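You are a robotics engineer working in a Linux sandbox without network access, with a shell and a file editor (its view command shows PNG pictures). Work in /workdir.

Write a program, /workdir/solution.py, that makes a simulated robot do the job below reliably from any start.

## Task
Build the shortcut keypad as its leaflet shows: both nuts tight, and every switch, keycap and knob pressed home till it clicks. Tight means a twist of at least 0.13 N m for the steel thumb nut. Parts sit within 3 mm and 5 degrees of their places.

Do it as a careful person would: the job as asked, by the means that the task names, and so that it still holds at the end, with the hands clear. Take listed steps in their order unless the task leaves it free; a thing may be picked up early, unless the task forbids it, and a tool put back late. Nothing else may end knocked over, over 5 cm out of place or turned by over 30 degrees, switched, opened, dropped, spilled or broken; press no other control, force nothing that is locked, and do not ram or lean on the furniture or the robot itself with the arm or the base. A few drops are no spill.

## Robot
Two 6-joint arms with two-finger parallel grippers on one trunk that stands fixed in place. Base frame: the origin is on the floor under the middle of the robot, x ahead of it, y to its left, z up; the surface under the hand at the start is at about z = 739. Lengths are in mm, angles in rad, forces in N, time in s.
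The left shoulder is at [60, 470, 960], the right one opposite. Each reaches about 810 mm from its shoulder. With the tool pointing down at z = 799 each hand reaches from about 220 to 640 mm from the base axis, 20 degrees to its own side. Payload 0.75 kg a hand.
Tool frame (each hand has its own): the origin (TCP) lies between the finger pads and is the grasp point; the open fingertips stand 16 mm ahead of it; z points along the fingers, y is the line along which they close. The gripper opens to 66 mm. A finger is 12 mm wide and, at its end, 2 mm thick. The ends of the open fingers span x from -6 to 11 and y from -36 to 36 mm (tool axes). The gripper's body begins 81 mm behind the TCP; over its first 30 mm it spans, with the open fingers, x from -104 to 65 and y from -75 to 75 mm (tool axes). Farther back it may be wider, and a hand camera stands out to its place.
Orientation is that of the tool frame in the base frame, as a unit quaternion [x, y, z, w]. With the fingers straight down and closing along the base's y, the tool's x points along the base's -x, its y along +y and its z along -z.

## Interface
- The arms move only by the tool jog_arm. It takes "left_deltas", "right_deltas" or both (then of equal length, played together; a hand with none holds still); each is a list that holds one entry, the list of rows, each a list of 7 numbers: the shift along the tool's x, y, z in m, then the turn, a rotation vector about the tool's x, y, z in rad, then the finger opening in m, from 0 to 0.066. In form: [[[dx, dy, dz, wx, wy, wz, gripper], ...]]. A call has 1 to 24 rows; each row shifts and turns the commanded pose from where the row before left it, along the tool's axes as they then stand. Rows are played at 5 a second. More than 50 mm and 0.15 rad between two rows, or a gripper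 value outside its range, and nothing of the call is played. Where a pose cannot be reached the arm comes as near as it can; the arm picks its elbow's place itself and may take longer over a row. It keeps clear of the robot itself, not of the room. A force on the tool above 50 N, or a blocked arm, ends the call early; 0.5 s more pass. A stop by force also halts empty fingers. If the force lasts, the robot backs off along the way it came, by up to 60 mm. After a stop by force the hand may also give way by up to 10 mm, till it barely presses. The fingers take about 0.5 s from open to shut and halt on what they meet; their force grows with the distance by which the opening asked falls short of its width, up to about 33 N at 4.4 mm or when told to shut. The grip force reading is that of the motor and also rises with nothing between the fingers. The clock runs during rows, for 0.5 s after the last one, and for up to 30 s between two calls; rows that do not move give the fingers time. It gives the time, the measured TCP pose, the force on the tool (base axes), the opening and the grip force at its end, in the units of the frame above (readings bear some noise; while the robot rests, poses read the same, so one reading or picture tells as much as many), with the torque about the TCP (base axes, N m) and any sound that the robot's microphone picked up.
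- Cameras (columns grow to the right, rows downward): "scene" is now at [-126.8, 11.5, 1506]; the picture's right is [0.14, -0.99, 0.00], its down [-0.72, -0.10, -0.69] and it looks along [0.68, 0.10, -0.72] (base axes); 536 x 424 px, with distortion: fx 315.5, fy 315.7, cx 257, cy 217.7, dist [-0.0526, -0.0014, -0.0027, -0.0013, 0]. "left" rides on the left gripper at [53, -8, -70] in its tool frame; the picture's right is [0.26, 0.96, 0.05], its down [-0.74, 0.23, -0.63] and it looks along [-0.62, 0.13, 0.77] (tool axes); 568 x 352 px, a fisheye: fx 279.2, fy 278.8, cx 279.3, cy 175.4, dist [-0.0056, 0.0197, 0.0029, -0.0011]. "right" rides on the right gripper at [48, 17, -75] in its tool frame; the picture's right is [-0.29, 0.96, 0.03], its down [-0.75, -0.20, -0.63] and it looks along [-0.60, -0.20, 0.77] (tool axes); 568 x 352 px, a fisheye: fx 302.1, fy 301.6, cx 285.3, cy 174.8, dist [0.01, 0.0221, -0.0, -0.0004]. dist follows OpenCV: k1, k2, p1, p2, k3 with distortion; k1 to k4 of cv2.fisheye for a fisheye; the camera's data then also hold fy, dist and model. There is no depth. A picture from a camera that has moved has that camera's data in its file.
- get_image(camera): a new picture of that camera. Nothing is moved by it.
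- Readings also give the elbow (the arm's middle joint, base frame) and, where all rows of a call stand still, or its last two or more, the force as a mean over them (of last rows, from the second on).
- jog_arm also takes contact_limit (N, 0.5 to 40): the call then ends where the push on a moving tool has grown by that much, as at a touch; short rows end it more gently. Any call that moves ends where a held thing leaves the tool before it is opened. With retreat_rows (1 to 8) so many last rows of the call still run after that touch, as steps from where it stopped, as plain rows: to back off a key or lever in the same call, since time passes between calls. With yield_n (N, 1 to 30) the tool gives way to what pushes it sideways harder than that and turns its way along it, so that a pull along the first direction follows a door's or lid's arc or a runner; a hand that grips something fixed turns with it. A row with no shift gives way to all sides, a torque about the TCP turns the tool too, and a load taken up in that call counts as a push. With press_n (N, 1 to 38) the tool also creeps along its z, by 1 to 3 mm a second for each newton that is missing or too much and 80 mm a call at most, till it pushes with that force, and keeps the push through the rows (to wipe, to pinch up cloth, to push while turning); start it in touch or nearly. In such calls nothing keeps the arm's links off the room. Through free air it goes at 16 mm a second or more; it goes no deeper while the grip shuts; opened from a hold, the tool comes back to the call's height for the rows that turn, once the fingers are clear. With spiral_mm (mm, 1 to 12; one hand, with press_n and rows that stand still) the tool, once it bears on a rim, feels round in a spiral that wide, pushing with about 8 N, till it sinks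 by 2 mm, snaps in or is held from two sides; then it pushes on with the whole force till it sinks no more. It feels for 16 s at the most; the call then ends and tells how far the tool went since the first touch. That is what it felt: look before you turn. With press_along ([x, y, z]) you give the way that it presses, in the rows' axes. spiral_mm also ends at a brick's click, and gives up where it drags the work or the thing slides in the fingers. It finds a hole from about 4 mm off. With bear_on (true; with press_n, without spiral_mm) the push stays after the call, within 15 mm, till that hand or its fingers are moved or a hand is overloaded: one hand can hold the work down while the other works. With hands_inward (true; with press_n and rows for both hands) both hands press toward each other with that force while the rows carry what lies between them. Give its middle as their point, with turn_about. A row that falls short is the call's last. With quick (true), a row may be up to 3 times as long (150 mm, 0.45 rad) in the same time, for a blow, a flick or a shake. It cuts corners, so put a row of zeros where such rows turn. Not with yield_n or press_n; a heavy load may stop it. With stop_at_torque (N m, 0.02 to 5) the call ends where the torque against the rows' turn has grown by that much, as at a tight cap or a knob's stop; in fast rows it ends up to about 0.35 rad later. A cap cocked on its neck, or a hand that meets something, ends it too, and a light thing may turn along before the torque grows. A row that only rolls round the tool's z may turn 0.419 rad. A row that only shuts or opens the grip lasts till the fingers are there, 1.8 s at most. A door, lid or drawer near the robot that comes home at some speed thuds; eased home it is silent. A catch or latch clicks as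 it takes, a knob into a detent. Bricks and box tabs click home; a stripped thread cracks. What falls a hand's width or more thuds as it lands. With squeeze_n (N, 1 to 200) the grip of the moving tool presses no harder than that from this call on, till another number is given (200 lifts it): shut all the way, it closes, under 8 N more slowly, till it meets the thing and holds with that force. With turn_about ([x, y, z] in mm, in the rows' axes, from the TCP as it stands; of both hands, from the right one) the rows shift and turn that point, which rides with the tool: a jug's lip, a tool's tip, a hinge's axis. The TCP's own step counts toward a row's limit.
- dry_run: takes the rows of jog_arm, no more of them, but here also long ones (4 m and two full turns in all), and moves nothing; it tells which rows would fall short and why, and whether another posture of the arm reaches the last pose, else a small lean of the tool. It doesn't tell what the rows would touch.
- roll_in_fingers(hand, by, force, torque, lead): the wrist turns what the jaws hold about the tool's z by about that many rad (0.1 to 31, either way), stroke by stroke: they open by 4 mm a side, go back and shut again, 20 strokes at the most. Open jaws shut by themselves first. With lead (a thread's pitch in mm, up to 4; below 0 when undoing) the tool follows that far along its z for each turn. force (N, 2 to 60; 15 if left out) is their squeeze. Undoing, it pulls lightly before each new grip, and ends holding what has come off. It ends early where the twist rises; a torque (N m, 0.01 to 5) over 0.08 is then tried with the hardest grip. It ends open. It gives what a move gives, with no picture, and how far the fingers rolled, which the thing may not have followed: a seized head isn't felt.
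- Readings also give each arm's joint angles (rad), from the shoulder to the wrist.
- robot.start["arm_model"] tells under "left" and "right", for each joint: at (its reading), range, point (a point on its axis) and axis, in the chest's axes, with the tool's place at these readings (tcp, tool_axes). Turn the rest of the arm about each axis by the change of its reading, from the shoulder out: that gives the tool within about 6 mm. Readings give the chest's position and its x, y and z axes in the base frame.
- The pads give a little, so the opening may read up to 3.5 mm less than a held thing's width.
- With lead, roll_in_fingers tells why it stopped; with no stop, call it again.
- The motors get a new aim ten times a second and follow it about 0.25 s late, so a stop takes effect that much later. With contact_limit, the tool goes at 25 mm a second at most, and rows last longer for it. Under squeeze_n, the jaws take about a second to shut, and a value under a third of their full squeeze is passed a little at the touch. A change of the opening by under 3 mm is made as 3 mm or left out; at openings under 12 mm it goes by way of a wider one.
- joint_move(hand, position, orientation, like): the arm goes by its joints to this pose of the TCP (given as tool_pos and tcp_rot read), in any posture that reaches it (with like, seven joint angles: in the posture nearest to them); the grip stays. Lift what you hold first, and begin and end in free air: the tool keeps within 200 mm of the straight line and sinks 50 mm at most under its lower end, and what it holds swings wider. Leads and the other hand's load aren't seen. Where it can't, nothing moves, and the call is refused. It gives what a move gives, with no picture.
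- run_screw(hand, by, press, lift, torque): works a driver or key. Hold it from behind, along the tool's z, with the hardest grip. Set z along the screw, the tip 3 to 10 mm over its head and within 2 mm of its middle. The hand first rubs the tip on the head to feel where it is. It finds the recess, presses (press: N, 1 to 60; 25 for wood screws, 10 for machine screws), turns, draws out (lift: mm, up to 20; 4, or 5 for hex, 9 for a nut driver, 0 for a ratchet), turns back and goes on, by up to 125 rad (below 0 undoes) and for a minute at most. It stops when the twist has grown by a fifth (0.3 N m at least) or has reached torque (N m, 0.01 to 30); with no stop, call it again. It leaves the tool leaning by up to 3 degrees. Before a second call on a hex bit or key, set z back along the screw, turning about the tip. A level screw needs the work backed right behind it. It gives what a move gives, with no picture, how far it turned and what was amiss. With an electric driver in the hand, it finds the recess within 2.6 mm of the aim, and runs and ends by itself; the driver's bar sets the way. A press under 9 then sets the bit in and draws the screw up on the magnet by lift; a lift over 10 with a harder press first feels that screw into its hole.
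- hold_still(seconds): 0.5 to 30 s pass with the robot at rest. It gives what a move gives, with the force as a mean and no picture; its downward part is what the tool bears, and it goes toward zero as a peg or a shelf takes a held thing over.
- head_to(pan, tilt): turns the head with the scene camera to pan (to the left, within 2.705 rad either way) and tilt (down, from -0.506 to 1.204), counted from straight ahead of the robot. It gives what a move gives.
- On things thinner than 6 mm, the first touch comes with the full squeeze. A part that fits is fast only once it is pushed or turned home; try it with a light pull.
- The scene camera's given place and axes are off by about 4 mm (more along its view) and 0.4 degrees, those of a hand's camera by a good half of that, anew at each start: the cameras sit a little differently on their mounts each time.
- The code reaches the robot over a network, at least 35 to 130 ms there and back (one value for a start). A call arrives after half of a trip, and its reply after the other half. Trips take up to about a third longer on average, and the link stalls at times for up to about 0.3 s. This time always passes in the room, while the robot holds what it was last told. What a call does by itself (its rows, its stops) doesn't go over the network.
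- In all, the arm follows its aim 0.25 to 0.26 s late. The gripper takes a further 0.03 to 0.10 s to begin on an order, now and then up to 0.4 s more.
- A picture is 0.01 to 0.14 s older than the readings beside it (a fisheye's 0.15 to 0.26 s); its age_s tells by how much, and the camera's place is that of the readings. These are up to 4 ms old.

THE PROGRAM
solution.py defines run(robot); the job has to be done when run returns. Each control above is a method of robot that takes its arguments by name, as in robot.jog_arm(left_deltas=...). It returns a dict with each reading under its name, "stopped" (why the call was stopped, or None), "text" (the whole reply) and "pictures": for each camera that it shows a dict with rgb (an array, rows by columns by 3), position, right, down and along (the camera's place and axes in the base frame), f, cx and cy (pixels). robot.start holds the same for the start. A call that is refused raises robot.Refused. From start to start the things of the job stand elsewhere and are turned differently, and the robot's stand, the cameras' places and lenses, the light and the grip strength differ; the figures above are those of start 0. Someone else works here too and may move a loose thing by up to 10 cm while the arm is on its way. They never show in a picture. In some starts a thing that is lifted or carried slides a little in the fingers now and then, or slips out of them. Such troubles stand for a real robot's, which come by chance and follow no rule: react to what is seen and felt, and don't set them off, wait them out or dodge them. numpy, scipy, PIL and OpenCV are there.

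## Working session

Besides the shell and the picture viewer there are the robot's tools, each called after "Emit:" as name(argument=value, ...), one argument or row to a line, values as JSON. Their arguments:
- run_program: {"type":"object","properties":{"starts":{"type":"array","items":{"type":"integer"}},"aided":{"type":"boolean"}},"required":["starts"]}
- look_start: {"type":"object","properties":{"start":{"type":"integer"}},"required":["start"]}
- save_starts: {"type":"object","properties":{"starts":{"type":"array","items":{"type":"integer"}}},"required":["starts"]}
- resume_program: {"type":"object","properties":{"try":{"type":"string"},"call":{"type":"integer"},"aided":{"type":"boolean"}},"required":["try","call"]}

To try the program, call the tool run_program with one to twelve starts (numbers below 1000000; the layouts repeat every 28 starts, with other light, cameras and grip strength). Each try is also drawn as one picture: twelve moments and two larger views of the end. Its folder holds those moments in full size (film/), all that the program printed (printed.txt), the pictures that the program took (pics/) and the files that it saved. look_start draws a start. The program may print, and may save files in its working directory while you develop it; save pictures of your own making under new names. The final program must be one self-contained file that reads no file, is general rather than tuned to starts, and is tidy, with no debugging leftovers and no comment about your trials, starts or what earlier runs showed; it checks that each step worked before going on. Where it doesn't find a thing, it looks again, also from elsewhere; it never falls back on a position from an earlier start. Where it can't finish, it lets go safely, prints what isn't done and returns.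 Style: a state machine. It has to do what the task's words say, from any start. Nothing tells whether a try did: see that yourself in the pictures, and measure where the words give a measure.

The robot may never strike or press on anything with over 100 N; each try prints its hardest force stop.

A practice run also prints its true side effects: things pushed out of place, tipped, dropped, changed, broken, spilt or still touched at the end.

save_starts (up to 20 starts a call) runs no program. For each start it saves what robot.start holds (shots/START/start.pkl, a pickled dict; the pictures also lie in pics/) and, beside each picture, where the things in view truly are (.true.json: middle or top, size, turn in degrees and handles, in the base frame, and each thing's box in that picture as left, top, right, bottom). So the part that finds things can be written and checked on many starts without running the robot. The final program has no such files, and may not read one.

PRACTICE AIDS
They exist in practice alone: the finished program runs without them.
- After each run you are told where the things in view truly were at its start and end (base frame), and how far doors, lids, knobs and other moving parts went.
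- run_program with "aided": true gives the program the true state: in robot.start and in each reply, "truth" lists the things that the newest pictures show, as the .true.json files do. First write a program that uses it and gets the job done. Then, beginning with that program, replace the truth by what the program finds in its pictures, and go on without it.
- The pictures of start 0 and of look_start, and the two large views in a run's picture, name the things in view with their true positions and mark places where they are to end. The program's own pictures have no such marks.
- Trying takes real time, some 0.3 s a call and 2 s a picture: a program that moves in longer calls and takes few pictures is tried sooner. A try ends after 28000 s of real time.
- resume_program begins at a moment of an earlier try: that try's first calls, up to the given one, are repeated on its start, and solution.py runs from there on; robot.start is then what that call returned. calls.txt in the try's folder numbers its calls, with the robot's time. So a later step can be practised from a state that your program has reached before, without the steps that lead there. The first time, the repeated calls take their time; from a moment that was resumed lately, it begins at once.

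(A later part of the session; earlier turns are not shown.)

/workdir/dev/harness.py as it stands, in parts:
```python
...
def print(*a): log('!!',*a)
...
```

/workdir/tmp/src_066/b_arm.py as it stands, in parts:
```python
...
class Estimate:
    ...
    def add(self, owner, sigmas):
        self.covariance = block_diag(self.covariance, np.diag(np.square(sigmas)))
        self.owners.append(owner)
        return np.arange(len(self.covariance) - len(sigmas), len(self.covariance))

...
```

```bash
cd /workdir && cat dev/full.py dev/mk.sh; cat dev/rec.py; cat src/*.py > tmp/all.py; python - <<'EOF'
import ast,builtins,symtable
src=open('tmp/all.py').read()
t=symtable.symtable(src,'a','exec')
g={s.get_name() for s in t.get_symbols() if s.is_assigned() or s.is_imported() or s.is_namespace()}|set(dir(builtins))
used=set()
def walk(t):
    for s in t.get_symbols():
        if s.is_global() and s.is_referenced():
            used.add(s.get_name())
            if s.get_name() not in g: print('undefined',s.get_name(),t.get_name())
    for c in t.get_children(): walk(c)
walk(t)
print('unused',[n for n in g-set(dir(builtins)) if n not in used])
tree=ast.parse(src)
attrs={n.attr for n in ast.walk(tree) if isinstance(n,ast.Attribute) and isinstance(n.ctx,ast.Load)}
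defs={n.name for c in ast.walk(tree) if isinstance(c,ast.ClassDef) for n in c.body if isinstance(n,ast.FunctionDef)}
stores={n.attr for n in ast.walk(tree) if isinstance(n,ast.Attribute) and isinstance(n.ctx,ast.Store)}
print('unused methods',defs-attrs); print('unread attrs',stores-attrs)
EOF
```

```text
SKIPPED=[]
def until(j):
    if j.state is State.CHOOSE and j.step.setbacks>=j.PATIENCE and j.step in j.steps:
        if j.step.kind in BOARDS or len(SKIPPED)>=1: return True
        SKIPPED.append(j.step); log('!! SKIP',j.step); j.steps.remove(j.step)
        if j.step.kind is SWITCH: j.steps=[s for s in j.steps if not (s.kind is KEYCAP and s.number==j.step.number)]
        j.step=j.steps[0] if j.steps else j.step
        return State.CHOOSE
def run(robot):
    drive(Job(begin(robot)), until)
#!/bin/bash
cd /workdir; cat src/*.py dev/rec.py dev/harness.py "$@" > solution.py; python3 -m py_compile solution.py
# ---- dev recorder
import pickle, os, time, sys
np.set_printoptions(precision=2,suppress=True,linewidth=220)
class Rec:
    def __init__(s,robot):
        s.r=robot; s.start=robot.start; s.Refused=robot.Refused; s.n=0; s.f=open('rec.pkl','wb'); s.put('start',{},robot.start); s.truth=robot.start.get('truth'); s.t=0
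    def put(s,name,kw,r):
        if isinstance(r,dict):
            r=dict(r); r['n']=s.n; r['pictures']={k:{**{a:b for a,b in c.items() if a!='rgb'},'png':cv2.imencode('.png',c['rgb'],[cv2.IMWRITE_PNG_COMPRESSION,1])[1]} for k,c in r.get('pictures',{}).items()}
        pickle.dump((name,kw,r),s.f); s.f.flush()
    def __getattr__(s,name):
        if name.startswith('__'): raise AttributeError(name)
        def f(**kw):
            s.n+=1
            try: r=getattr(s.r,name)(**kw)
            except s.Refused as e:
                s.put(name,kw,'refused: %s'%e); raise
            s.put(name,kw,r); s.t=r.get('t',s.t)
            if r.get('truth'): s.truth=r['truth']
            if name!='get_image' and extra(r) and globals().get('OUT'): log('   >>',extra(r))
            return r
        return f
def extra(r):
    keep=[l for l in r['text'].split('\n') if not l.startswith(('t:','left_','right_','chest','head pan','left joints','right joints','stops so far'))]
    return ' | '.join(keep)
unused ['run']
unused methods {'plan', 'check', 'slide', 'sweep', 'choose', 'finish', 'regrip', 'thread', '__init__', 'tighten', 'set_down', 'tick_off', 'look_round', 'make_room', 'seat', 'pick', 'start_thread', 'carry', 'find', 'recover', '__str__', 'recheck', 'push_home'}
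unread attrs set()
```

```bash
cd /workdir && rm -rf runs/059_start124/dbg runs/056*/dbg runs/06[0-2]*/dbg; du -sh runs; bash dev/mk.sh dev/full.py; ls STOP 2>/dev/null; cp -r src tmp/src_067
```

```text
1.2G	runs
```

Emit:
run_program(
  starts=[112,113,142,116,118,120,122,180,129,136,138,139],
  aided=true,
)

```text
start 112: the program ran to its end; ended at 2463 s after 1533 calls; force stops 0; side effects: none; picture: runs/067_start112/film.png
truly, at the start (base frame, mm): keypad base middle [575.0, 106.0, 753.0], turned -76.0 degrees; keypad circuit board middle [401.0, -58.0, 749.0], turned -91.0 degrees; switch plate middle [367.0, 244.0, 762.0], turned -75.0 degrees; steel thumb nut middle [446.0, 207.0, 744.0], turned 48.0 degrees; steel thumb nut middle [393.0, 99.0, 744.0], turned -71.0 degrees; pink key switch middle [510.0, 263.0, 748.0], turned -145.0 degrees; orange key switch middle [465.0, 1.0, 748.0], turned -21.0 degrees; yellow key switch middle [437.0, 255.0, 748.0], turned 15.0 degrees; red key switch middle [591.0, 410.0, 748.0], turned 41.0 degrees; green key switch middle [428.0, 313.0, 748.0], turned -95.0 degrees; blue key switch middle [308.0, 205.0, 748.0], turned -52.0 degrees; white key switch middle [423.0, 392.0, 748.0], turned 22.0 degrees; pink keycap middle [599.0, 325.0, 744.0], turned 82.0 degrees; orange keycap middle [612.0, -80.0, 744.0], turned 96.0 degrees; yellow keycap middle [476.0, -33.0, 744.0], turned 4.0 degrees; red keycap middle [565.0, -49.0, 744.0], turned -130.0 degrees
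truly, at the end (base frame, mm): keypad base middle [403.0, -10.0, 753.0], turned -100.0 degrees; keypad circuit board middle [403.0, -10.0, 767.0], turned -100.0 degrees; switch plate middle [403.0, -10.0, 761.0], turned -100.0 degrees; steel thumb nut middle [397.0, -106.0, 768.0], turned 140.0 degrees; pink key switch middle [400.0, 61.0, 765.0], turned -101.0 degrees; yellow key switch middle [392.0, 15.0, 765.0], turned -11.0 degrees; red key switch middle [388.0, -7.0, 765.0], turned 80.0 degrees; green key switch middle [384.0, -30.0, 765.0], turned -100.0 degrees; blue key switch middle [380.0, -53.0, 765.0], turned -10.0 degrees; white key switch middle [376.0, -75.0, 765.0], turned -10.0 degrees; pink keycap middle [400.0, 61.0, 775.0], turned -11.0 degrees; orange keycap middle [396.0, 38.0, 775.0], turned 170.0 degrees; yellow keycap middle [392.0, 15.0, 775.0], turned 170.0 degrees; red keycap middle [388.0, -7.0, 775.0], turned -10.0 degrees; green keycap middle [384.0, -30.0, 775.0], turned 80.0 degrees; blue keycap middle [380.0, -53.0, 775.0], turned -10.0 degrees

start 113: the program ran to its end; ended at 2365 s after 1509 calls; force stops 0; side effects: none; picture: runs/067_start113/film.png
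truly, at the start (base frame, mm): keypad base middle [494.0, -1.0, 752.0], turned -85.0 degrees; keypad circuit board middle [346.0, 177.0, 757.0], turned -64.0 degrees; switch plate middle [314.0, -191.0, 749.0], turned 76.0 degrees; steel thumb nut middle [465.0, -174.0, 742.0], turned 56.0 degrees; steel thumb nut middle [572.0, 221.0, 742.0], turned -149.0 degrees; green key switch middle [416.0, 35.0, 746.0], turned 60.0 degrees; orange key switch middle [461.0, 257.0, 752.0], turned 134.0 degrees; yellow key switch middle [394.0, -56.0, 746.0], turned 91.0 degrees; red key switch middle [448.0, 192.0, 752.0], turned 60.0 degrees; pink key switch middle [591.0, 260.0, 746.0], turned 177.0 degrees; blue key switch middle [492.0, 200.0, 752.0], turned 117.0 degrees; white key switch middle [524.0, 286.0, 746.0], turned 114.0 degrees; green keycap middle [400.0, -214.0, 742.0], turned 123.0 degrees; yellow keycap middle [434.0, -232.0, 742.0], turned 84.0 degrees; red keycap middle [569.0, -257.0, 742.0], turned -85.0 degrees; pink keycap middle [419.0, -95.0, 742.0], turned -84.0 degrees
truly, at the end (base frame, mm): keypad base middle [463.0, 4.0, 752.0], turned -83.0 degrees; keypad circuit board middle [462.0, 4.0, 766.0], turned -83.0 degrees; switch plate middle [462.0, 4.0, 760.0], turned -83.0 degrees; steel thumb nut middle [486.0, -92.0, 767.0], turned -164.0 degrees; steel thumb nut middle [463.0, 103.0, 767.0], turned -16.0 degrees; yellow key switch middle [444.0, 25.0, 764.0], turned 97.0 degrees; red key switch middle [447.0, 2.0, 764.0], turned -173.0 degrees; pink key switch middle [449.0, -22.0, 764.0], turned -173.0 degrees; blue key switch middle [452.0, -45.0, 764.0], turned 7.0 degrees; white key switch middle [455.0, -69.0, 764.0], turned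 97.0 degrees; green keycap middle [438.0, 72.0, 774.0], turned 7.0 degrees; orange keycap middle [441.0, 49.0, 774.0], turned 8.0 degrees; yellow keycap middle [444.0, 25.0, 774.0], turned 97.0 degrees; red keycap middle [447.0, 2.0, 774.0], turned -174.0 degrees; pink keycap middle [449.0, -22.0, 774.0], turned -173.0 degrees; blue keycap middle [452.0, -45.0, 774.0], turned -173.0 degrees

start 142: the program ran to its end; ended at 4039 s after 2392 calls; force stops 0; side effects: none; picture: runs/067_start142/film.png
truly, at the start (base frame, mm): keypad base middle [531.0, 34.0, 744.0], turned -92.0 degrees; keypad circuit board middle [365.0, 137.0, 749.0], turned -90.0 degrees; switch plate middle [425.0, -112.0, 743.0], turned -91.0 degrees; steel thumb nut middle [530.0, -259.0, 734.0], turned -25.0 degrees; steel thumb nut middle [414.0, -268.0, 734.0], turned -9.0 degrees; pink key switch middle [545.0, 203.0, 744.0], turned 163.0 degrees; orange key switch middle [640.0, 169.0, 738.0], turned 19.0 degrees; yellow key switch middle [663.0, 277.0, 738.0], turned 9.0 degrees; red key switch middle [448.0, 88.0, 738.0], turned 126.0 degrees; green key switch middle [376.0, 283.0, 738.0], turned 161.0 degrees; blue key switch middle [452.0, 321.0, 738.0], turned -96.0 degrees; white key switch middle [524.0, 298.0, 744.0], turned -60.0 degrees; pink keycap middle [347.0, -247.0, 734.0], turned -11.0 degrees; orange keycap middle [446.0, 143.0, 734.0], turned 147.0 degrees; yellow keycap middle [560.0, -235.0, 734.0], turned -66.0 degrees; red keycap middle [545.0, -194.0, 734.0], turned 89.0 degrees
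truly, at the end (base frame, mm): keypad base middle [557.0, -177.0, 744.0], turned -144.0 degrees; keypad circuit board middle [557.0, -177.0, 758.0], turned -144.0 degrees; switch plate middle [557.0, -177.0, 752.0], turned -144.0 degrees; steel thumb nut middle [642.0, -130.0, 759.0], turned 55.0 degrees; yellow key switch middle [663.0, 277.0, 738.0], turned 9.0 degrees; red key switch middle [584.0, -138.0, 759.0], turned -47.0 degrees; white key switch middle [524.0, 298.0, 744.0], turned -60.0 degrees; pink keycap middle [347.0, -247.0, 734.0], turned -11.0 degrees; orange keycap middle [609.0, 413.0, 734.0], turned 180.0 degrees; blue keycap middle [385.0, -414.0, 734.0], turned 89.0 degrees; white keycap middle [337.0, -193.0, 734.0], turned -38.0 degrees; black knob middle [414.0, 60.0, 737.0], turned 166.0 degrees; switch rack middle [538.0, 241.0, 733.0], turned -111.0 degrees; power lead middle [462.0, -497.0, 732.0]; blue network plug middle [505.0, -445.0, 735.0], turned -161.0 degrees; green shorts middle [474.0, 530.0, 761.0], its own corners (two of the hem, then the upper outer ends) [[432.0, 562.0, 731.0], [458.0, 450.0, 731.0], [506.0, 487.0, 733.0], [527.0, 520.0, 731.0]], the middle of its top edge [583.0, 503.0, 749.0], 23% lying open

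start 116: the program ran to its end; ended at 2117 s after 1224 calls; force stops 0; side effects: none; picture: runs/067_start116/film.png
truly, at the start (base frame, mm): keypad base middle [475.0, -86.0, 752.0], turned -95.0 degrees; keypad circuit board middle [287.0, -186.0, 747.0], turned 77.0 degrees; switch plate middle [338.0, 82.0, 759.0], turned -93.0 degrees; steel thumb nut middle [473.0, -448.0, 742.0], turned 71.0 degrees; steel thumb nut middle [362.0, -318.0, 742.0], turned 114.0 degrees; blue key switch middle [543.0, -18.0, 746.0], turned 152.0 degrees; orange key switch middle [569.0, 216.0, 746.0], turned -75.0 degrees; yellow key switch middle [542.0, 44.0, 746.0], turned -130.0 degrees; green key switch middle [617.0, 163.0, 746.0], turned -44.0 degrees; pink key switch middle [435.0, 184.0, 752.0], turned 89.0 degrees; red key switch middle [555.0, 88.0, 746.0], turned 128.0 degrees; white key switch middle [281.0, 98.0, 746.0], turned -23.0 degrees; blue keycap middle [370.0, -84.0, 742.0], turned -64.0 degrees; orange keycap middle [539.0, -87.0, 742.0], turned 169.0 degrees; yellow keycap middle [382.0, -151.0, 742.0], turned -127.0 degrees; green keycap middle [402.0, -264.0, 742.0], turned 149.0 degrees
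truly, at the end (base frame, mm): keypad base middle [475.0, -86.0, 752.0], turned -95.0 degrees; keypad circuit board middle [287.0, -186.0, 747.0], turned 77.0 degrees; switch plate middle [338.0, 82.0, 759.0], turned -93.0 degrees; steel thumb nut middle [473.0, -448.0, 742.0], turned 71.0 degrees; steel thumb nut middle [362.0, -318.0, 742.0], turned 114.0 degrees; blue key switch middle [543.0, -18.0, 746.0], turned 152.0 degrees; orange key switch middle [569.0, 216.0, 746.0], turned -75.0 degrees; green key switch middle [617.0, 163.0, 746.0], turned -44.0 degrees; pink key switch middle [435.0, 184.0, 752.0], turned 89.0 degrees; red key switch middle [555.0, 88.0, 746.0], turned 128.0 degrees; white key switch middle [281.0, 98.0, 746.0], turned -23.0 degrees; blue keycap middle [370.0, -84.0, 742.0], turned -64.0 degrees; orange keycap middle [539.0, -87.0, 742.0], turned 169.0 degrees; yellow keycap middle [382.0, -151.0, 742.0], turned -127.0 degrees; green keycap middle [402.0, -264.0, 742.0], turned 149.0 degrees; pink keycap middle [555.0, -353.0, 742.0], turned 91.0 degrees

start 118: the program ran to its end; ended at 2014 s after 1245 calls; force stops 0; side effects: none; picture: runs/067_start118/film.png
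truly, at the start (base frame, mm): keypad base middle [459.0, -68.0, 752.0], turned -91.0 degrees; keypad circuit board middle [278.0, 200.0, 756.0], turned 102.0 degrees; switch plate middle [339.0, -151.0, 750.0], turned -90.0 degrees; steel thumb nut middle [285.0, -145.0, 742.0], turned -5.0 degrees; steel thumb nut middle [545.0, -219.0, 742.0], turned -146.0 degrees; pink key switch middle [266.0, 63.0, 746.0], turned 59.0 degrees; orange key switch middle [363.0, 152.0, 746.0], turned -94.0 degrees; yellow key switch middle [464.0, 103.0, 746.0], turned 50.0 degrees; green key switch middle [524.0, 113.0, 746.0], turned -44.0 degrees; red key switch middle [368.0, 201.0, 746.0], turned 97.0 degrees; blue key switch middle [543.0, 150.0, 746.0], turned -99.0 degrees; white key switch middle [351.0, 286.0, 746.0], turned 27.0 degrees; pink keycap middle [277.0, -69.0, 742.0], turned -180.0 degrees; orange keycap middle [544.0, -27.0, 742.0], turned 45.0 degrees; yellow keycap middle [552.0, 91.0, 742.0], turned 78.0 degrees; green keycap middle [481.0, -251.0, 742.0], turned -74.0 degrees
truly, at the end (base frame, mm): keypad base middle [441.0, -2.0, 752.0], turned -95.0 degrees; keypad circuit board middle [441.0, -2.0, 766.0], turned -94.0 degrees; switch plate middle [441.0, -2.0, 760.0], turned -94.0 degrees; steel thumb nut middle [460.0, 95.0, 767.0], turned 73.0 degrees; steel thumb nut middle [445.0, -100.0, 767.0], turned -72.0 degrees; pink key switch middle [431.0, 70.0, 763.0], turned -94.0 degrees; orange key switch middle [429.0, 46.0, 763.0], turned 85.0 degrees; yellow key switch middle [428.0, 23.0, 763.0], turned 175.0 degrees; green key switch middle [426.0, 0.0, 763.0], turned -95.0 degrees; red key switch middle [424.0, -24.0, 763.0], turned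 176.0 degrees; blue key switch middle [422.0, -47.0, 763.0], turned 175.0 degrees; white key switch middle [420.0, -71.0, 763.0], turned 176.0 degrees; pink keycap middle [446.0, 69.0, 770.0], turned 87.0 degrees; orange keycap middle [429.0, 46.0, 774.0], turned 86.0 degrees; yellow keycap middle [428.0, 23.0, 774.0], turned -5.0 degrees; green keycap middle [426.0, 0.0, 774.0], turned 175.0 degrees

start 120: the program ran to its end; ended at 2247 s after 1374 calls; force stops 0; side effects: none; picture: runs/067_start120/film.png
truly, at the start (base frame, mm): keypad base middle [493.0, 134.0, 752.0], turned -88.0 degrees; keypad circuit board middle [318.0, 273.0, 757.0], turned 92.0 degrees; switch plate middle [331.0, -36.0, 749.0], turned 91.0 degrees; steel thumb nut middle [406.0, -73.0, 742.0], turned 161.0 degrees; steel thumb nut middle [403.0, 9.0, 742.0], turned 64.0 degrees; blue key switch middle [372.0, 378.0, 746.0], turned -172.0 degrees; orange key switch middle [493.0, 408.0, 746.0], turned 69.0 degrees; yellow key switch middle [551.0, 324.0, 746.0], turned 55.0 degrees; green key switch middle [367.0, 103.0, 746.0], turned 162.0 degrees; pink key switch middle [552.0, 242.0, 746.0], turned 122.0 degrees; red key switch middle [557.0, 68.0, 746.0], turned -115.0 degrees; white key switch middle [575.0, 394.0, 746.0], turned -27.0 degrees; blue keycap middle [523.0, -26.0, 742.0], turned -26.0 degrees; orange keycap middle [403.0, 75.0, 742.0], turned -79.0 degrees; yellow keycap middle [457.0, -100.0, 742.0], turned -126.0 degrees; green keycap middle [419.0, 180.0, 742.0], turned -161.0 degrees
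truly, at the end (base frame, mm): keypad base middle [388.0, 23.0, 752.0], turned -93.0 degrees; keypad circuit board middle [388.0, 23.0, 766.0], turned -93.0 degrees; switch plate middle [388.0, 23.0, 760.0], turned -93.0 degrees; steel thumb nut middle [395.0, -77.0, 767.0], turned -107.0 degrees; steel thumb nut middle [405.0, 122.0, 767.0], turned -171.0 degrees; blue key switch middle [375.0, 96.0, 764.0], turned 86.0 degrees; orange key switch middle [374.0, 72.0, 764.0], turned -94.0 degrees; yellow key switch middle [373.0, 48.0, 764.0], turned -3.0 degrees; green key switch middle [372.0, 24.0, 764.0], turned 87.0 degrees; pink key switch middle [371.0, 0.0, 764.0], turned 88.0 degrees; red key switch middle [370.0, -23.0, 764.0], turned 178.0 degrees; white key switch middle [368.0, -47.0, 764.0], turned -3.0 degrees; blue keycap middle [375.0, 96.0, 774.0], turned -3.0 degrees; orange keycap middle [374.0, 72.0, 774.0], turned -93.0 degrees; yellow keycap middle [373.0, 48.0, 774.0], turned 177.0 degrees; green keycap middle [372.0, 24.0, 774.0], turned 177.0 degrees

start 122: the program ran to its end; ended at 2440 s after 1471 calls; force stops 0; side effects: none; picture: runs/067_start122/film.png
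truly, at the start (base frame, mm): keypad base middle [490.0, 88.0, 743.0], turned -79.0 degrees; keypad circuit board middle [296.0, 234.0, 747.0], turned -90.0 degrees; switch plate middle [323.0, -42.0, 741.0], turned 89.0 degrees; steel thumb nut middle [462.0, 412.0, 733.0], turned -1.0 degrees; steel thumb nut middle [425.0, 95.0, 733.0], turned -27.0 degrees; pink key switch middle [297.0, 376.0, 737.0], turned 47.0 degrees; orange key switch middle [561.0, 381.0, 737.0], turned 39.0 degrees; yellow key switch middle [532.0, 328.0, 737.0], turned -74.0 degrees; green key switch middle [455.0, 241.0, 737.0], turned 5.0 degrees; red key switch middle [640.0, 432.0, 737.0], turned -71.0 degrees; blue key switch middle [407.0, 369.0, 743.0], turned 7.0 degrees; white key switch middle [261.0, 83.0, 737.0], turned -147.0 degrees; pink keycap middle [399.0, -188.0, 733.0], turned -100.0 degrees; orange keycap middle [587.0, -158.0, 733.0], turned 145.0 degrees; yellow keycap middle [408.0, 178.0, 733.0], turned -16.0 degrees; green keycap middle [470.0, -144.0, 733.0], turned 69.0 degrees
truly, at the end (base frame, mm): keypad base middle [411.0, 26.0, 743.0], turned -89.0 degrees; keypad circuit board middle [411.0, 25.0, 757.0], turned -89.0 degrees; switch plate middle [411.0, 25.0, 751.0], turned -89.0 degrees; steel thumb nut middle [420.0, 124.0, 758.0], turned 74.0 degrees; steel thumb nut middle [425.0, -72.0, 758.0], turned 110.0 degrees; yellow key switch middle [394.0, 49.0, 755.0], turned -179.0 degrees; green key switch middle [395.0, 25.0, 755.0], turned -89.0 degrees; white key switch middle [396.0, -46.0, 755.0], turned 91.0 degrees; pink keycap middle [393.0, 96.0, 765.0], turned 1.0 degrees; orange keycap middle [394.0, 72.0, 765.0], turned 91.0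 degrees; yellow keycap middle [394.0, 49.0, 765.0], turned -89.0 degrees; green keycap middle [395.0, 25.0, 765.0], turned 1.0 degrees; red keycap middle [395.0, 2.0, 765.0], turned 91.0 degrees; blue keycap middle [396.0, -22.0, 765.0], turned 91.0 degrees; white keycap middle [396.0, -46.0, 765.0], turned -178.0 degrees; black knob middle [426.0, 61.0, 764.0], turned 56.0 degrees

start 180: the program ran to its end; ended at 3871 s after 2137 calls; force stops 0; side effects: none; picture: runs/067_start180/film.png
truly, at the start (base frame, mm): keypad base middle [455.0, 37.0, 742.0], turned -86.0 degrees; keypad circuit board middle [310.0, 190.0, 747.0], turned -94.0 degrees; switch plate middle [322.0, -120.0, 740.0], turned -85.0 degrees; steel thumb nut middle [656.0, -302.0, 732.0], turned 126.0 degrees; steel thumb nut middle [348.0, 267.0, 732.0], turned 89.0 degrees; yellow key switch middle [555.0, 354.0, 736.0], turned 112.0 degrees; red key switch middle [360.0, 152.0, 736.0], turned 42.0 degrees; blue key switch middle [474.0, 265.0, 742.0], turned 57.0 degrees; pink key switch middle [617.0, 305.0, 736.0], turned -91.0 degrees; green keycap middle [486.0, -251.0, 732.0], turned 65.0 degrees; orange keycap middle [567.0, -258.0, 732.0], turned 89.0 degrees; yellow keycap middle [518.0, 94.0, 732.0], turned -51.0 degrees; blue keycap middle [436.0, -187.0, 732.0], turned 176.0 degrees; pink keycap middle [550.0, -115.0, 732.0], turned -117.0 degrees; white keycap middle [339.0, 14.0, 732.0], turned 83.0 degrees; black knob middle [250.0, 70.0, 735.0], turned 39.0 degrees
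truly, at the end (base frame, mm): keypad base middle [398.0, 9.0, 742.0], turned -87.0 degrees; keypad circuit board middle [399.0, 9.0, 755.0], turned -87.0 degrees; switch plate middle [398.0, 10.0, 749.0], turned -87.0 degrees; steel thumb nut middle [413.0, -83.0, 756.0], turned -47.0 degrees; steel thumb nut middle [405.0, 103.0, 756.0], turned -27.0 degrees; yellow key switch middle [382.0, 31.0, 753.0], turned 93.0 degrees; green keycap middle [380.0, 76.0, 762.0], turned 3.0 degrees; yellow keycap middle [382.0, 31.0, 762.0], turned -87.0 degrees; red keycap middle [383.0, 9.0, 762.0], turned -178.0 degrees; blue keycap middle [384.0, -13.0, 762.0], turned 94.0 degrees; pink keycap middle [386.0, -36.0, 762.0], turned -87.0 degrees; white keycap middle [387.0, -58.0, 762.0], turned -177.0 degrees; black knob middle [412.0, 43.0, 761.0], turned 162.0 degrees; black knob middle [415.0, -24.0, 761.0], turned -65.0 degrees; green shorts middle [340.0, 521.0, 759.0], its own corners (two of the hem, then the upper outer ends) [[295.0, 549.0, 729.0], [333.0, 440.0, 729.0], [377.0, 481.0, 731.0], [395.0, 517.0, 729.0]], the middle of its top edge [452.0, 505.0, 747.0], 23% lying open; power lead middle [400.0, -493.0, 730.0]

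start 129: the program ran to its end; ended at 3672 s after 2130 calls; force stops 0; side effects: none; picture: runs/067_start129/film.png
truly, at the start (base frame, mm): keypad base middle [443.0, 78.0, 748.0], turned -109.0 degrees; keypad circuit board middle [372.0, 270.0, 753.0], turned 111.0 degrees; switch plate middle [313.0, -68.0, 745.0], turned 86.0 degrees; steel thumb nut middle [550.0, -196.0, 737.0], turned 33.0 degrees; steel thumb nut middle [503.0, -100.0, 737.0], turned -23.0 degrees; blue key switch middle [537.0, 130.0, 742.0], turned 66.0 degrees; orange key switch middle [496.0, 375.0, 742.0], turned 149.0 degrees; yellow key switch middle [261.0, 212.0, 742.0], turned -93.0 degrees; green key switch middle [677.0, 318.0, 742.0], turned 120.0 degrees; pink key switch middle [295.0, 80.0, 742.0], turned -31.0 degrees; red key switch middle [520.0, 231.0, 747.0], turned -121.0 degrees; white key switch middle [618.0, 283.0, 742.0], turned 86.0 degrees; blue keycap middle [550.0, 77.0, 737.0], turned -93.0 degrees; orange keycap middle [391.0, -127.0, 737.0], turned -101.0 degrees; yellow keycap middle [462.0, -241.0, 737.0], turned -97.0 degrees; green keycap middle [421.0, -180.0, 737.0], turned -14.0 degrees
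truly, at the end (base frame, mm): keypad base middle [395.0, 48.0, 748.0], turned -107.0 degrees; keypad circuit board middle [395.0, 48.0, 762.0], turned -106.0 degrees; switch plate middle [395.0, 48.0, 756.0], turned -106.0 degrees; steel thumb nut middle [378.0, -51.0, 763.0], turned 60.0 degrees; steel thumb nut middle [435.0, 141.0, 763.0], turned 1.0 degrees; blue key switch middle [400.0, 122.0, 759.0], turned 164.0 degrees; red key switch middle [366.0, 7.0, 759.0], turned 74.0 degrees; white key switch middle [360.0, -16.0, 759.0], turned 163.0 degrees; blue keycap middle [400.0, 122.0, 770.0], turned -17.0 degrees; orange keycap middle [391.0, -127.0, 737.0], turned -101.0 degrees; yellow keycap middle [387.0, 76.0, 770.0], turned 163.0 degrees; green keycap middle [380.0, 53.0, 770.0], turned -17.0 degrees; pink keycap middle [373.0, 30.0, 770.0], turned 164.0 degrees; red keycap middle [366.0, 7.0, 770.0], turned -106.0 degrees; white keycap middle [360.0, -16.0, 770.0], turned -106.0 degrees; black knob middle [400.0, 9.0, 769.0], turned -66.0 degrees

start 136: the program ran to its end; ended at 2219 s after 1241 calls; force stops 0; side effects: none; picture: runs/067_start136/film.png
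truly, at the start (base frame, mm): keypad base middle [392.0, -114.0, 744.0], turned -98.0 degrees; keypad circuit board middle [265.0, -226.0, 740.0], turned 91.0 degrees; switch plate middle [294.0, 129.0, 751.0], turned 89.0 degrees; steel thumb nut middle [321.0, -381.0, 735.0], turned -88.0 degrees; steel thumb nut middle [294.0, -50.0, 735.0], turned 174.0 degrees; blue key switch middle [500.0, 122.0, 739.0], turned 148.0 degrees; orange key switch middle [505.0, 10.0, 739.0], turned -17.0 degrees; yellow key switch middle [411.0, 210.0, 739.0], turned 91.0 degrees; red key switch middle [574.0, 221.0, 739.0], turned 90.0 degrees; green key switch middle [201.0, -19.0, 739.0], turned -61.0 degrees; white key switch middle [460.0, 206.0, 739.0], turned 137.0 degrees; blue keycap middle [315.0, -84.0, 734.0], turned -33.0 degrees; orange keycap middle [424.0, -326.0, 734.0], turned 84.0 degrees; yellow keycap middle [449.0, -259.0, 734.0], turned 109.0 degrees; pink keycap middle [484.0, -333.0, 734.0], turned -133.0 degrees; red keycap middle [467.0, 24.0, 734.0], turned -176.0 degrees
truly, at the end (base frame, mm): keypad base middle [392.0, -114.0, 744.0], turned -98.0 degrees; keypad circuit board middle [265.0, -226.0, 740.0], turned 91.0 degrees; switch plate middle [294.0, 129.0, 751.0], turned 89.0 degrees; steel thumb nut middle [321.0, -381.0, 735.0], turned -88.0 degrees; steel thumb nut middle [294.0, -50.0, 735.0], turned 174.0 degrees; blue key switch middle [500.0, 122.0, 739.0], turned 148.0 degrees; yellow key switch middle [411.0, 210.0, 739.0], turned 91.0 degrees; pink key switch middle [495.0, -40.0, 739.0], turned 171.0 degrees; red key switch middle [574.0, 221.0, 739.0], turned 90.0 degrees; white key switch middle [460.0, 206.0, 739.0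], turned 137.0 degrees; blue keycap middle [315.0, -84.0, 734.0], turned -33.0 degrees; orange keycap middle [424.0, -326.0, 734.0], turned 84.0 degrees; yellow keycap middle [449.0, -259.0, 734.0], turned 109.0 degrees; pink keycap middle [484.0, -333.0, 734.0], turned -133.0 degrees; red keycap middle [467.0, 24.0, 734.0], turned -176.0 degrees; green keycap middle [333.0, -296.0, 734.0], turned 30.0 degrees

start 138: the program ran to its end; ended at 2490 s after 1548 calls; force stops 0; side effects: none; picture: runs/067_start138/film.png
truly, at the start (base frame, mm): keypad base middle [459.0, 48.0, 760.0], turned 110.0 degrees; keypad circuit board middle [367.0, -110.0, 755.0], turned -78.0 degrees; switch plate middle [301.0, 243.0, 765.0], turned 98.0 degrees; steel thumb nut middle [388.0, -246.0, 750.0], turned -80.0 degrees; steel thumb nut middle [524.0, -162.0, 750.0], turned 96.0 degrees; green key switch middle [503.0, 208.0, 754.0], turned -150.0 degrees; orange key switch middle [323.0, 78.0, 754.0], turned 177.0 degrees; yellow key switch middle [416.0, 326.0, 754.0], turned -101.0 degrees; red key switch middle [397.0, 235.0, 754.0], turned 103.0 degrees; blue key switch middle [562.0, 336.0, 754.0], turned -151.0 degrees; pink key switch middle [365.0, 277.0, 754.0], turned 24.0 degrees; white key switch middle [492.0, 327.0, 759.0], turned 158.0 degrees; green keycap middle [386.0, 41.0, 750.0], turned -5.0 degrees; orange keycap middle [453.0, -236.0, 750.0], turned 133.0 degrees; yellow keycap middle [602.0, -281.0, 750.0], turned 16.0 degrees; red keycap middle [485.0, -157.0, 750.0], turned -75.0 degrees
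truly, at the end (base frame, mm): keypad base middle [399.0, 21.0, 760.0], turned 89.0 degrees; keypad circuit board middle [399.0, 21.0, 774.0], turned 89.0 degrees; switch plate middle [399.0, 21.0, 767.0], turned 89.0 degrees; steel thumb nut middle [385.0, -77.0, 775.0], turned -163.0 degrees; steel thumb nut middle [389.0, 120.0, 775.0], turned -39.0 degrees; green key switch middle [413.0, -50.0, 771.0], turned 89.0 degrees; orange key switch middle [414.0, -27.0, 771.0], turned 179.0 degrees; yellow key switch middle [414.0, -3.0, 771.0], turned 179.0 degrees; blue key switch middle [415.0, 44.0, 771.0], turned -1.0 degrees; pink key switch middle [415.0, 68.0, 771.0], turned -1.0 degrees; white key switch middle [416.0, 91.0, 771.0], turned -91.0 degrees; green keycap middle [413.0, -50.0, 781.0], turned 89.0 degrees; orange keycap middle [414.0, -27.0, 781.0], turned -1.0 degrees; yellow keycap middle [414.0, -3.0, 781.0], turned 89.0 degrees; red keycap middle [415.0, 20.0, 781.0], turned -2.0 degrees; blue keycap middle [415.0, 44.0, 781.0], turned -91.0 degrees

start 139: the program ran to its end; ended at 2207 s after 1346 calls; force stops 0; side effects: none; picture: runs/067_start139/film.png
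truly, at the start (base frame, mm): keypad base middle [487.0, -23.0, 757.0], turned -90.0 degrees; keypad circuit board middle [311.0, 101.0, 764.0], turned -81.0 degrees; switch plate middle [335.0, -146.0, 755.0], turned 85.0 degrees; steel thumb nut middle [478.0, -320.0, 748.0], turned -65.0 degrees; steel thumb nut middle [543.0, -30.0, 748.0], turned -48.0 degrees; pink key switch middle [409.0, 121.0, 752.0], turned -2.0 degrees; yellow key switch middle [465.0, 117.0, 752.0], turned -83.0 degrees; green key switch middle [337.0, 225.0, 752.0], turned 157.0 degrees; red key switch middle [657.0, 237.0, 752.0], turned 30.0 degrees; blue key switch middle [400.0, 7.0, 752.0], turned 110.0 degrees; white key switch middle [362.0, 126.0, 752.0], turned 14.0 degrees; pink keycap middle [392.0, 87.0, 748.0], turned -102.0 degrees; orange keycap middle [542.0, -239.0, 748.0], turned -29.0 degrees; yellow keycap middle [317.0, -343.0, 748.0], turned 143.0 degrees; green keycap middle [431.0, -170.0, 748.0], turned 58.0 degrees; red keycap middle [554.0, 2.0, 748.0], turned 107.0 degrees
truly, at the end (base frame, mm): keypad base middle [405.0, -19.0, 757.0], turned -90.0 degrees; keypad circuit board middle [405.0, -19.0, 771.0], turned -90.0 degrees; switch plate middle [405.0, -19.0, 765.0], turned -90.0 degrees; steel thumb nut middle [416.0, -111.0, 772.0], turned -44.0 degrees; steel thumb nut middle [416.0, 74.0, 772.0], turned 20.0 degrees; orange key switch middle [390.0, 26.0, 768.0], turned 0.0 degrees; green key switch middle [390.0, -19.0, 768.0], turned -90.0 degrees; red key switch middle [390.0, -41.0, 768.0], turned 0.0 degrees; blue key switch middle [390.0, -63.0, 768.0], turned 0.0 degrees; white key switch middle [390.0, -85.0, 768.0], turned -90.0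 degrees; pink keycap middle [390.0, 48.0, 778.0], turned -180.0 degrees; orange keycap middle [390.0, 26.0, 778.0], turned 0.0 degrees; yellow keycap middle [390.0, 4.0, 778.0], turned 0.0 degrees; green keycap middle [390.0, -19.0, 778.0], turned 90.0 degrees; red keycap middle [390.0, -41.0, 778.0], turned 180.0 degrees; blue keycap middle [390.0, -63.0, 778.0], turned -90.0 degrees
```

```bash
cd /workdir; for r in runs/067_*; do echo "== $r snaps $(grep -c 'heard: snap' $r/out.txt) $(tail -1 $r/out.txt)"; grep '!!' $r/out.txt | cut -c1-120 | head -24; done
```

```text
== runs/067_start112 snaps 16 1533 t2462 END
1440 t2298 !! done keycap 7 1
== runs/067_start113 snaps 16 1509 t2365 END
== runs/067_start116 snaps 0 1224 t2116 END
60 t116 !! circuit board: OpenCV(4.12.0) /io/opencv/modules/imgproc/src/imgwarp.cpp:1703: error: (-215:Assertion failed)
124 t230 !! circuit board: OpenCV(4.12.0) /io/opencv/modules/imgproc/src/imgwarp.cpp:1703: error: (-215:Assertion failed
189 t345 !! circuit board: OpenCV(4.12.0) /io/opencv/modules/imgproc/src/imgwarp.cpp:1703: error: (-215:Assertion failed
253 t456 !! circuit board: OpenCV(4.12.0) /io/opencv/modules/imgproc/src/imgwarp.cpp:1703: error: (-215:Assertion failed
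317 t569 !! circuit board: OpenCV(4.12.0) /io/opencv/modules/imgproc/src/imgwarp.cpp:1703: error: (-215:Assertion failed
381 t676 !! circuit board: OpenCV(4.12.0) /io/opencv/modules/imgproc/src/imgwarp.cpp:1703: error: (-215:Assertion failed
447 t791 !! circuit board: OpenCV(4.12.0) /io/opencv/modules/imgproc/src/imgwarp.cpp:1703: error: (-215:Assertion failed
512 t903 !! circuit board: OpenCV(4.12.0) /io/opencv/modules/imgproc/src/imgwarp.cpp:1703: error: (-215:Assertion failed
576 t1011 !! circuit board: OpenCV(4.12.0) /io/opencv/modules/imgproc/src/imgwarp.cpp:1703: error: (-215:Assertion faile
640 t1119 !! circuit board: OpenCV(4.12.0) /io/opencv/modules/imgproc/src/imgwarp.cpp:1703: error: (-215:Assertion faile
705 t1232 !! circuit board: OpenCV(4.12.0) /io/opencv/modules/imgproc/src/imgwarp.cpp:1703: error: (-215:Assertion faile
769 t1337 !! circuit board: OpenCV(4.12.0) /io/opencv/modules/imgproc/src/imgwarp.cpp:1703: error: (-215:Assertion faile
833 t1446 !! circuit board: OpenCV(4.12.0) /io/opencv/modules/imgproc/src/imgwarp.cpp:1703: error: (-215:Assertion faile
897 t1558 !! circuit board: OpenCV(4.12.0) /io/opencv/modules/imgproc/src/imgwarp.cpp:1703: error: (-215:Assertion faile
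962 t1670 !! circuit board: OpenCV(4.12.0) /io/opencv/modules/imgproc/src/imgwarp.cpp:1703: error: (-215:Assertion faile
1026 t1778 !! circuit board: OpenCV(4.12.0) /io/opencv/modules/imgproc/src/imgwarp.cpp:1703: error: (-215:Assertion fail
1090 t1888 !! circuit board: OpenCV(4.12.0) /io/opencv/modules/imgproc/src/imgwarp.cpp:1703: error: (-215:Assertion fail
1154 t1994 !! circuit board: OpenCV(4.12.0) /io/opencv/modules/imgproc/src/imgwarp.cpp:1703: error: (-215:Assertion fail
1220 t2108 !! circuit board: OpenCV(4.12.0) /io/opencv/modules/imgproc/src/imgwarp.cpp:1703: error: (-215:Assertion fail
1220 t2108 !! Not done: circuit board, switch plate, thumb nut 1, thumb nut 2, switch 1, switch 2, switch 3, switch 4, s
== runs/067_start118 snaps 16 1245 t2014 END
== runs/067_start120 snaps 17 1374 t2247 END
371 t668 !! circuit board: the left arm was stopped: stopped in row 5 (left hand): the held thing left the tool; the com
413 t737 !! done circuit board 1
== runs/067_start122 snaps 16 1471 t2440 END
213 t388 !! keycap 6: the fingers missed it
1363 t2248 !! done keycap 6 3.0
== runs/067_start129 snaps 14 2130 t3672 END
427 t742 !! thumb nut 2: it is no longer there
618 t1066 !! done thumb nut 2 2.5
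686 t1175 !! switch 1: it did not click
713 t1214 !! switch 1: it did not click
773 t1304 !! done switch 1 2
962 t1650 !! switch 2: it did not click
988 t1689 !! switch 2: it did not click
1124 t1915 !! switch 2: it did not click
1150 t1953 !! switch 2: it did not click
1284 t2193 !! switch 2: it did not click
1309 t2230 !! switch 2: it did not click
1525 t2670 !! SKIP switch 2
1784 t3104 !! done switch 6 1.5
== runs/067_start136 snaps 0 1241 t2219 END
61 t122 !! circuit board: OpenCV(4.12.0) /io/opencv/modules/imgproc/src/imgwarp.cpp:1703: error: (-215:Assertion failed)
126 t240 !! circuit board: OpenCV(4.12.0) /io/opencv/modules/imgproc/src/imgwarp.cpp:1703: error: (-215:Assertion failed
192 t360 !! circuit board: OpenCV(4.12.0) /io/opencv/modules/imgproc/src/imgwarp.cpp:1703: error: (-215:Assertion failed
257 t475 !! circuit board: OpenCV(4.12.0) /io/opencv/modules/imgproc/src/imgwarp.cpp:1703: error: (-215:Assertion failed
322 t592 !! circuit board: OpenCV(4.12.0) /io/opencv/modules/imgproc/src/imgwarp.cpp:1703: error: (-215:Assertion failed
387 t706 !! circuit board: OpenCV(4.12.0) /io/opencv/modules/imgproc/src/imgwarp.cpp:1703: error: (-215:Assertion failed
453 t825 !! circuit board: OpenCV(4.12.0) /io/opencv/modules/imgproc/src/imgwarp.cpp:1703: error: (-215:Assertion failed
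518 t942 !! circuit board: OpenCV(4.12.0) /io/opencv/modules/imgproc/src/imgwarp.cpp:1703: error: (-215:Assertion failed
583 t1057 !! circuit board: OpenCV(4.12.0) /io/opencv/modules/imgproc/src/imgwarp.cpp:1703: error: (-215:Assertion faile
648 t1170 !! circuit board: OpenCV(4.12.0) /io/opencv/modules/imgproc/src/imgwarp.cpp:1703: error: (-215:Assertion faile
715 t1290 !! circuit board: OpenCV(4.12.0) /io/opencv/modules/imgproc/src/imgwarp.cpp:1703: error: (-215:Assertion faile
780 t1405 !! circuit board: OpenCV(4.12.0) /io/opencv/modules/imgproc/src/imgwarp.cpp:1703: error: (-215:Assertion faile
845 t1519 !! circuit board: OpenCV(4.12.0) /io/opencv/modules/imgproc/src/imgwarp.cpp:1703: error: (-215:Assertion faile
910 t1635 !! circuit board: OpenCV(4.12.0) /io/opencv/modules/imgproc/src/imgwarp.cpp:1703: error: (-215:Assertion faile
976 t1754 !! circuit board: OpenCV(4.12.0) /io/opencv/modules/imgproc/src/imgwarp.cpp:1703: error: (-215:Assertion faile
1041 t1864 !! circuit board: OpenCV(4.12.0) /io/opencv/modules/imgproc/src/imgwarp.cpp:1703: error: (-215:Assertion fail
1106 t1980 !! circuit board: OpenCV(4.12.0) /io/opencv/modules/imgproc/src/imgwarp.cpp:1703: error: (-215:Assertion fail
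1171 t2093 !! circuit board: OpenCV(4.12.0) /io/opencv/modules/imgproc/src/imgwarp.cpp:1703: error: (-215:Assertion fail
1237 t2211 !! circuit board: OpenCV(4.12.0) /io/opencv/modules/imgproc/src/imgwarp.cpp:1703: error: (-215:Assertion fail
1237 t2211 !! Not done: circuit board, switch plate, thumb nut 1, thumb nut 2, switch 1, switch 2, switch 3, switch 4, s
== runs/067_start138 snaps 16 1548 t2490 END
274 t478 !! thumb nut 1: it is no longer there
458 t753 !! done thumb nut 1 1
1124 t1817 !! done switch 7 3.5
== runs/067_start139 snaps 16 1346 t2207 END
1179 t1931 !! keycap 5: the hand does not get down to it
1219 t1998 !! done keycap 5 1
== runs/067_start142 snaps 0 2392 t4039 END
296 t544 !! switch plate: it does not go onto the studs
316 t574 !! circuit board: it does not sit at its place
357 t636 !! circuit board: it does not sit at its place
393 t685 !! done circuit board 2
434 t751 !! done switch plate 1.5
970 t1623 !! switch 1: it did not click
995 t1660 !! switch 1: it did not click
1142 t1889 !! switch 1: it did not click
1167 t1925 !! switch 1: it did not click
1440 t2436 !! switch 1: it did not click
1471 t2479 !! switch 1: it did not click
1546 t2593 !! switch 1: it did not click
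1573 t2640 !! switch 1: it did not click
1653 t2767 !! switch 1: it did not click
1680 t2814 !! switch 1: it did not click
1694 t2839 !! SKIP switch 1
1809 t3032 !! switch 2: it did not click
1839 t3083 !! switch 2: it did not click
1880 t3155 !! switch 2: the hand does not get down to it
1915 t3224 !! switch 2: the hand does not get down to it
1991 t3343 !! switch 2: it did not click
2031 t3420 !! switch 2: it did not click
2068 t3468 !! switch 2: it did not stay upright
== runs/067_start180 snaps 14 2137 t3870 END
637 t1080 !! switch 1: it did not click
662 t1118 !! switch 1: it did not click
740 t1235 !! done switch 1 2
1393 t2532 !! SKIP switch 2
1772 t3264 !! done switch 7 1.5
```

```bash
cd /workdir && cat dev/rp.py; grep -m1 -A1 '!!' runs/067_start116/out.txt; head -12 runs/067_start116/out.txt | cut -c1-150; ls runs/067_start116/dbg | sort -t_ -k2 -n | head -4; cat src/e_vision.py | sed -n 1,75p
```

```text
# offline replay: feeds recorded replies to a saved job state (valid while the calls' kinds stay the same)
exec(open('/workdir/dev/off.py').read())
for _f in ('rec','harness'): exec(compile(open(f'/workdir/dev/{_f}.py').read(),_f,'exec'))
class Done(Exception): pass
_RECS={}
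def calls_of(run):
    if run not in _RECS: _RECS.clear(); _RECS[run]={r['n']:(n,kw,r) for n,kw,r in load_rec(run,False) if isinstance(r,dict)}
    return _RECS[run]
class Replay:
    class Refused(Exception): pass
    def __init__(s,run,n): s.C=calls_of(run); s.n=n; s.t=0; s.truth=None; s.fits=[]
    def put(s,name,kw,r): s.fits.append((kw,r))
    def __getattr__(s,name):
        if name.startswith('__'): raise AttributeError(name)
        def f(**kw):
            s.n+=1; n,_,r=s.C[s.n]
            if n!=name: raise Done((s.n,n,name))
            s.t=r.get('t',s.t); s.truth=r.get('truth') or s.truth
            return {**r,'pictures':{k:{**c,'rgb':cv2.imdecode(c['png'],1)} for k,c in r['pictures'].items()}}
        return f
def replay(run,call,tag='*'):
    global ROBOT,OUT,JOB
    ROBOT=Replay(run,call); OUT=sys.stdout if os.environ.get("V") else open(os.devnull,"w"); JOB=load_state(run,call,tag); return JOB
def view_at(job,n):
    C=ROBOT.C; arm=next(a for a in job.cell.arms if a.side==C[n][1]['camera']); m=max(k for k in C if k<n and C[k][0]=='jog_arm')
    arm.note(C[m][2]); ROBOT.n=n-1; return job.cell.look(arm)
def states(run,tag): return sorted(int(f.split('_')[-1-len(tag.split('_'))]) for f in glob.glob(f'/workdir/runs/{run}/dbg/state_*[0-9]_{tag}.pkl'))
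def survey_views(run,k=0):
    a=states(run,'SURVEY')[k]; b=min(n for n in states(run,'CHOOSE') if n>a); j=replay(run,b,'CHOOSE'); C=ROBOT.C
    V=[]
    for n in range(a+1,b+1):
        if C[n][0]=='get_image': V.append(view_at(j,n)); V[-1].n=n
    return j,V
def upgrade(j):
    r=j.room
    if getattr(r,'modem',None) is None: r.note_leaflet(r.leaflet,r.leaflet_width)
    return j
Thing.last_seen=None; Step.pushes=0
Step.others=None
Step.sweeps=0
60 t116 !! circuit board: OpenCV(4.12.0) /io/opencv/modules/imgproc/src/imgwarp.cpp:1703: error: (-215:Assertion failed) !_map1.empty() in function 'remap'

0 t0 LOOK_ROUND circuit board cpu1
38 t86 SURVEY circuit board cpu19
60 t116 !! circuit board: OpenCV(4.12.0) /io/opencv/modules/imgproc/src/imgwarp.cpp:1703: error: (-215:Assertion failed) !_map1.empty() in function 'r

60 t116 RECOVER circuit board cpu21
64 t120 LOOK_ROUND circuit board cpu21
102 t198 SURVEY circuit board cpu31
124 t230 !! circuit board: OpenCV(4.12.0) /io/opencv/modules/imgproc/src/imgwarp.cpp:1703: error: (-215:Assertion failed) !_map1.empty() in function '

124 t230 RECOVER circuit board cpu34
128 t234 LOOK_ROUND circuit board cpu34
166 t311 SURVEY circuit board cpu43
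state_38_SURVEY.pkl
state_60_RECOVER.pkl
state_102_SURVEY.pkl
state_124_RECOVER.pkl
# ---------------------------------------------------------------- vision

class View:
    """A picture, with the pose of its camera and the pixels that the hand leaves clear."""

    def __init__(self, picture, arm=None):
        self.lens, self.arm = picture, arm
        self.image = cv2.GaussianBlur(picture["rgb"].astype(np.float32), (0, 0), 0.7)
        self.clear = np.ones(self.image.shape[:2], np.uint8)
        if arm:
            self.joints = arm.joints
            self.clear = cv2.circle(0 * self.clear, (round(picture["cx"]), round(picture["cy"])),
                                    round(1.08 * picture["f"]), 1, -1)

    @property
    def camera(self):
        return self.arm.true_forward(self.joints)[0] @ self.arm.mount if self.arm else camera_pose(self.lens)

    def pixels(self, points):
        """Where points in the camera's frame show."""
        lens, k = self.lens, self.lens["dist"]
        x, y, z = np.moveaxis(points, -1, 0)
        if lens["model"] == "fisheye":
            radius = np.hypot(x, y) + 1e-12
            angle = np.minimum(np.arctan2(radius, z), 1.7)
            gain = angle * np.polyval([*k[3::-1], 1], angle ** 2) / radius
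            u, v = x * gain, y * gain
        else:
            x, y = x / z, y / z
            r2 = x * x + y * y
            gain = np.polyval([k[4], k[1], k[0], 1], r2)
            u = x * gain + 2 * k[2] * x * y + k[3] * (r2 + 2 * x * x)
            v = y * gain + 2 * k[3] * x * y + k[2] * (r2 + 2 * y * y)
        return np.stack([lens["f"] * u + lens["cx"], lens["fy"] * v + lens["cy"]], -1)

    def colours(self, pixels):
        return cv2.remap(self.image, pixels.astype(np.float32), None, cv2.INTER_LINEAR)

    def shows(self, pixels):
        return cv2.remap(self.clear, pixels.astype(np.float32), None, cv2.INTER_NEAREST)

    def share_shown(self, frame, points):
        return self.shows(self.pixels(apply(frame, points))[None]).mean()

    def cover(self, points, margin=2):
        """Marks what lies behind the convex hull of points in the camera's frame as hidden."""
        hull = cv2.convexHull(self.pixels(points).round().astype(np.int32))
        cv2.fillConvexPoly(self.clear, hull, 0)
        cv2.polylines(self.clear, [hull], True, 0, 2 * margin - 1)

    def flatten(self, plane, half, cell):
        """The picture, and what of it is clear, laid on the xy plane of a pose in the camera's frame."""
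        y, x = np.mgrid[-half[1]:half[1] + 1, -half[0]:half[0] + 1] * cell
        pixels = self.pixels(apply(plane, np.stack([x, y, 0 * x], -1)))
        return self.colours(pixels), self.shows(pixels)


def gradient_products(image):
    dx, dy = cv2.Sobel(image, -1, 1, 0) / 8, cv2.Sobel(image, -1, 0, 1) / 8
    return (np.einsum("ijk,ijk->ij", a, b) for a, b in ((dx, dx), (dy, dy), (dx, dy)))


def edge_directions(image, clear, faint=5.0):
    """At each pixel the doubled angle of the colour gradient, as a vector that is 1 long on a plain edge."""
    xx, yy, xy = gradient_products(image)
    weight = cv2.erode(clear, np.ones((3, 3))) / (xx + yy + faint ** 2)
    return cv2.GaussianBlur(np.dstack([xx - yy, 2 * xy]) * weight[..., None], (0, 0), 0.8)


def edge_template(shape, eye, height, cell):
    """A shape's visible edges as they fall on the level plane at that height: their cells and doubled angles."""
    points, tangents = shape.seen_from(eye)
    flat, onward = ((eye + (p - eye) * (height - eye[2]) / (p[:, 2:] - eye[2]))[:, :2] for p in (points, points + tangents))
    angle = 2 * heading((onward - flat).T)
    return np.round(flat / cell).astype(int), -np.stack([np.cos(angle), np.sin(angle)], 1)
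```

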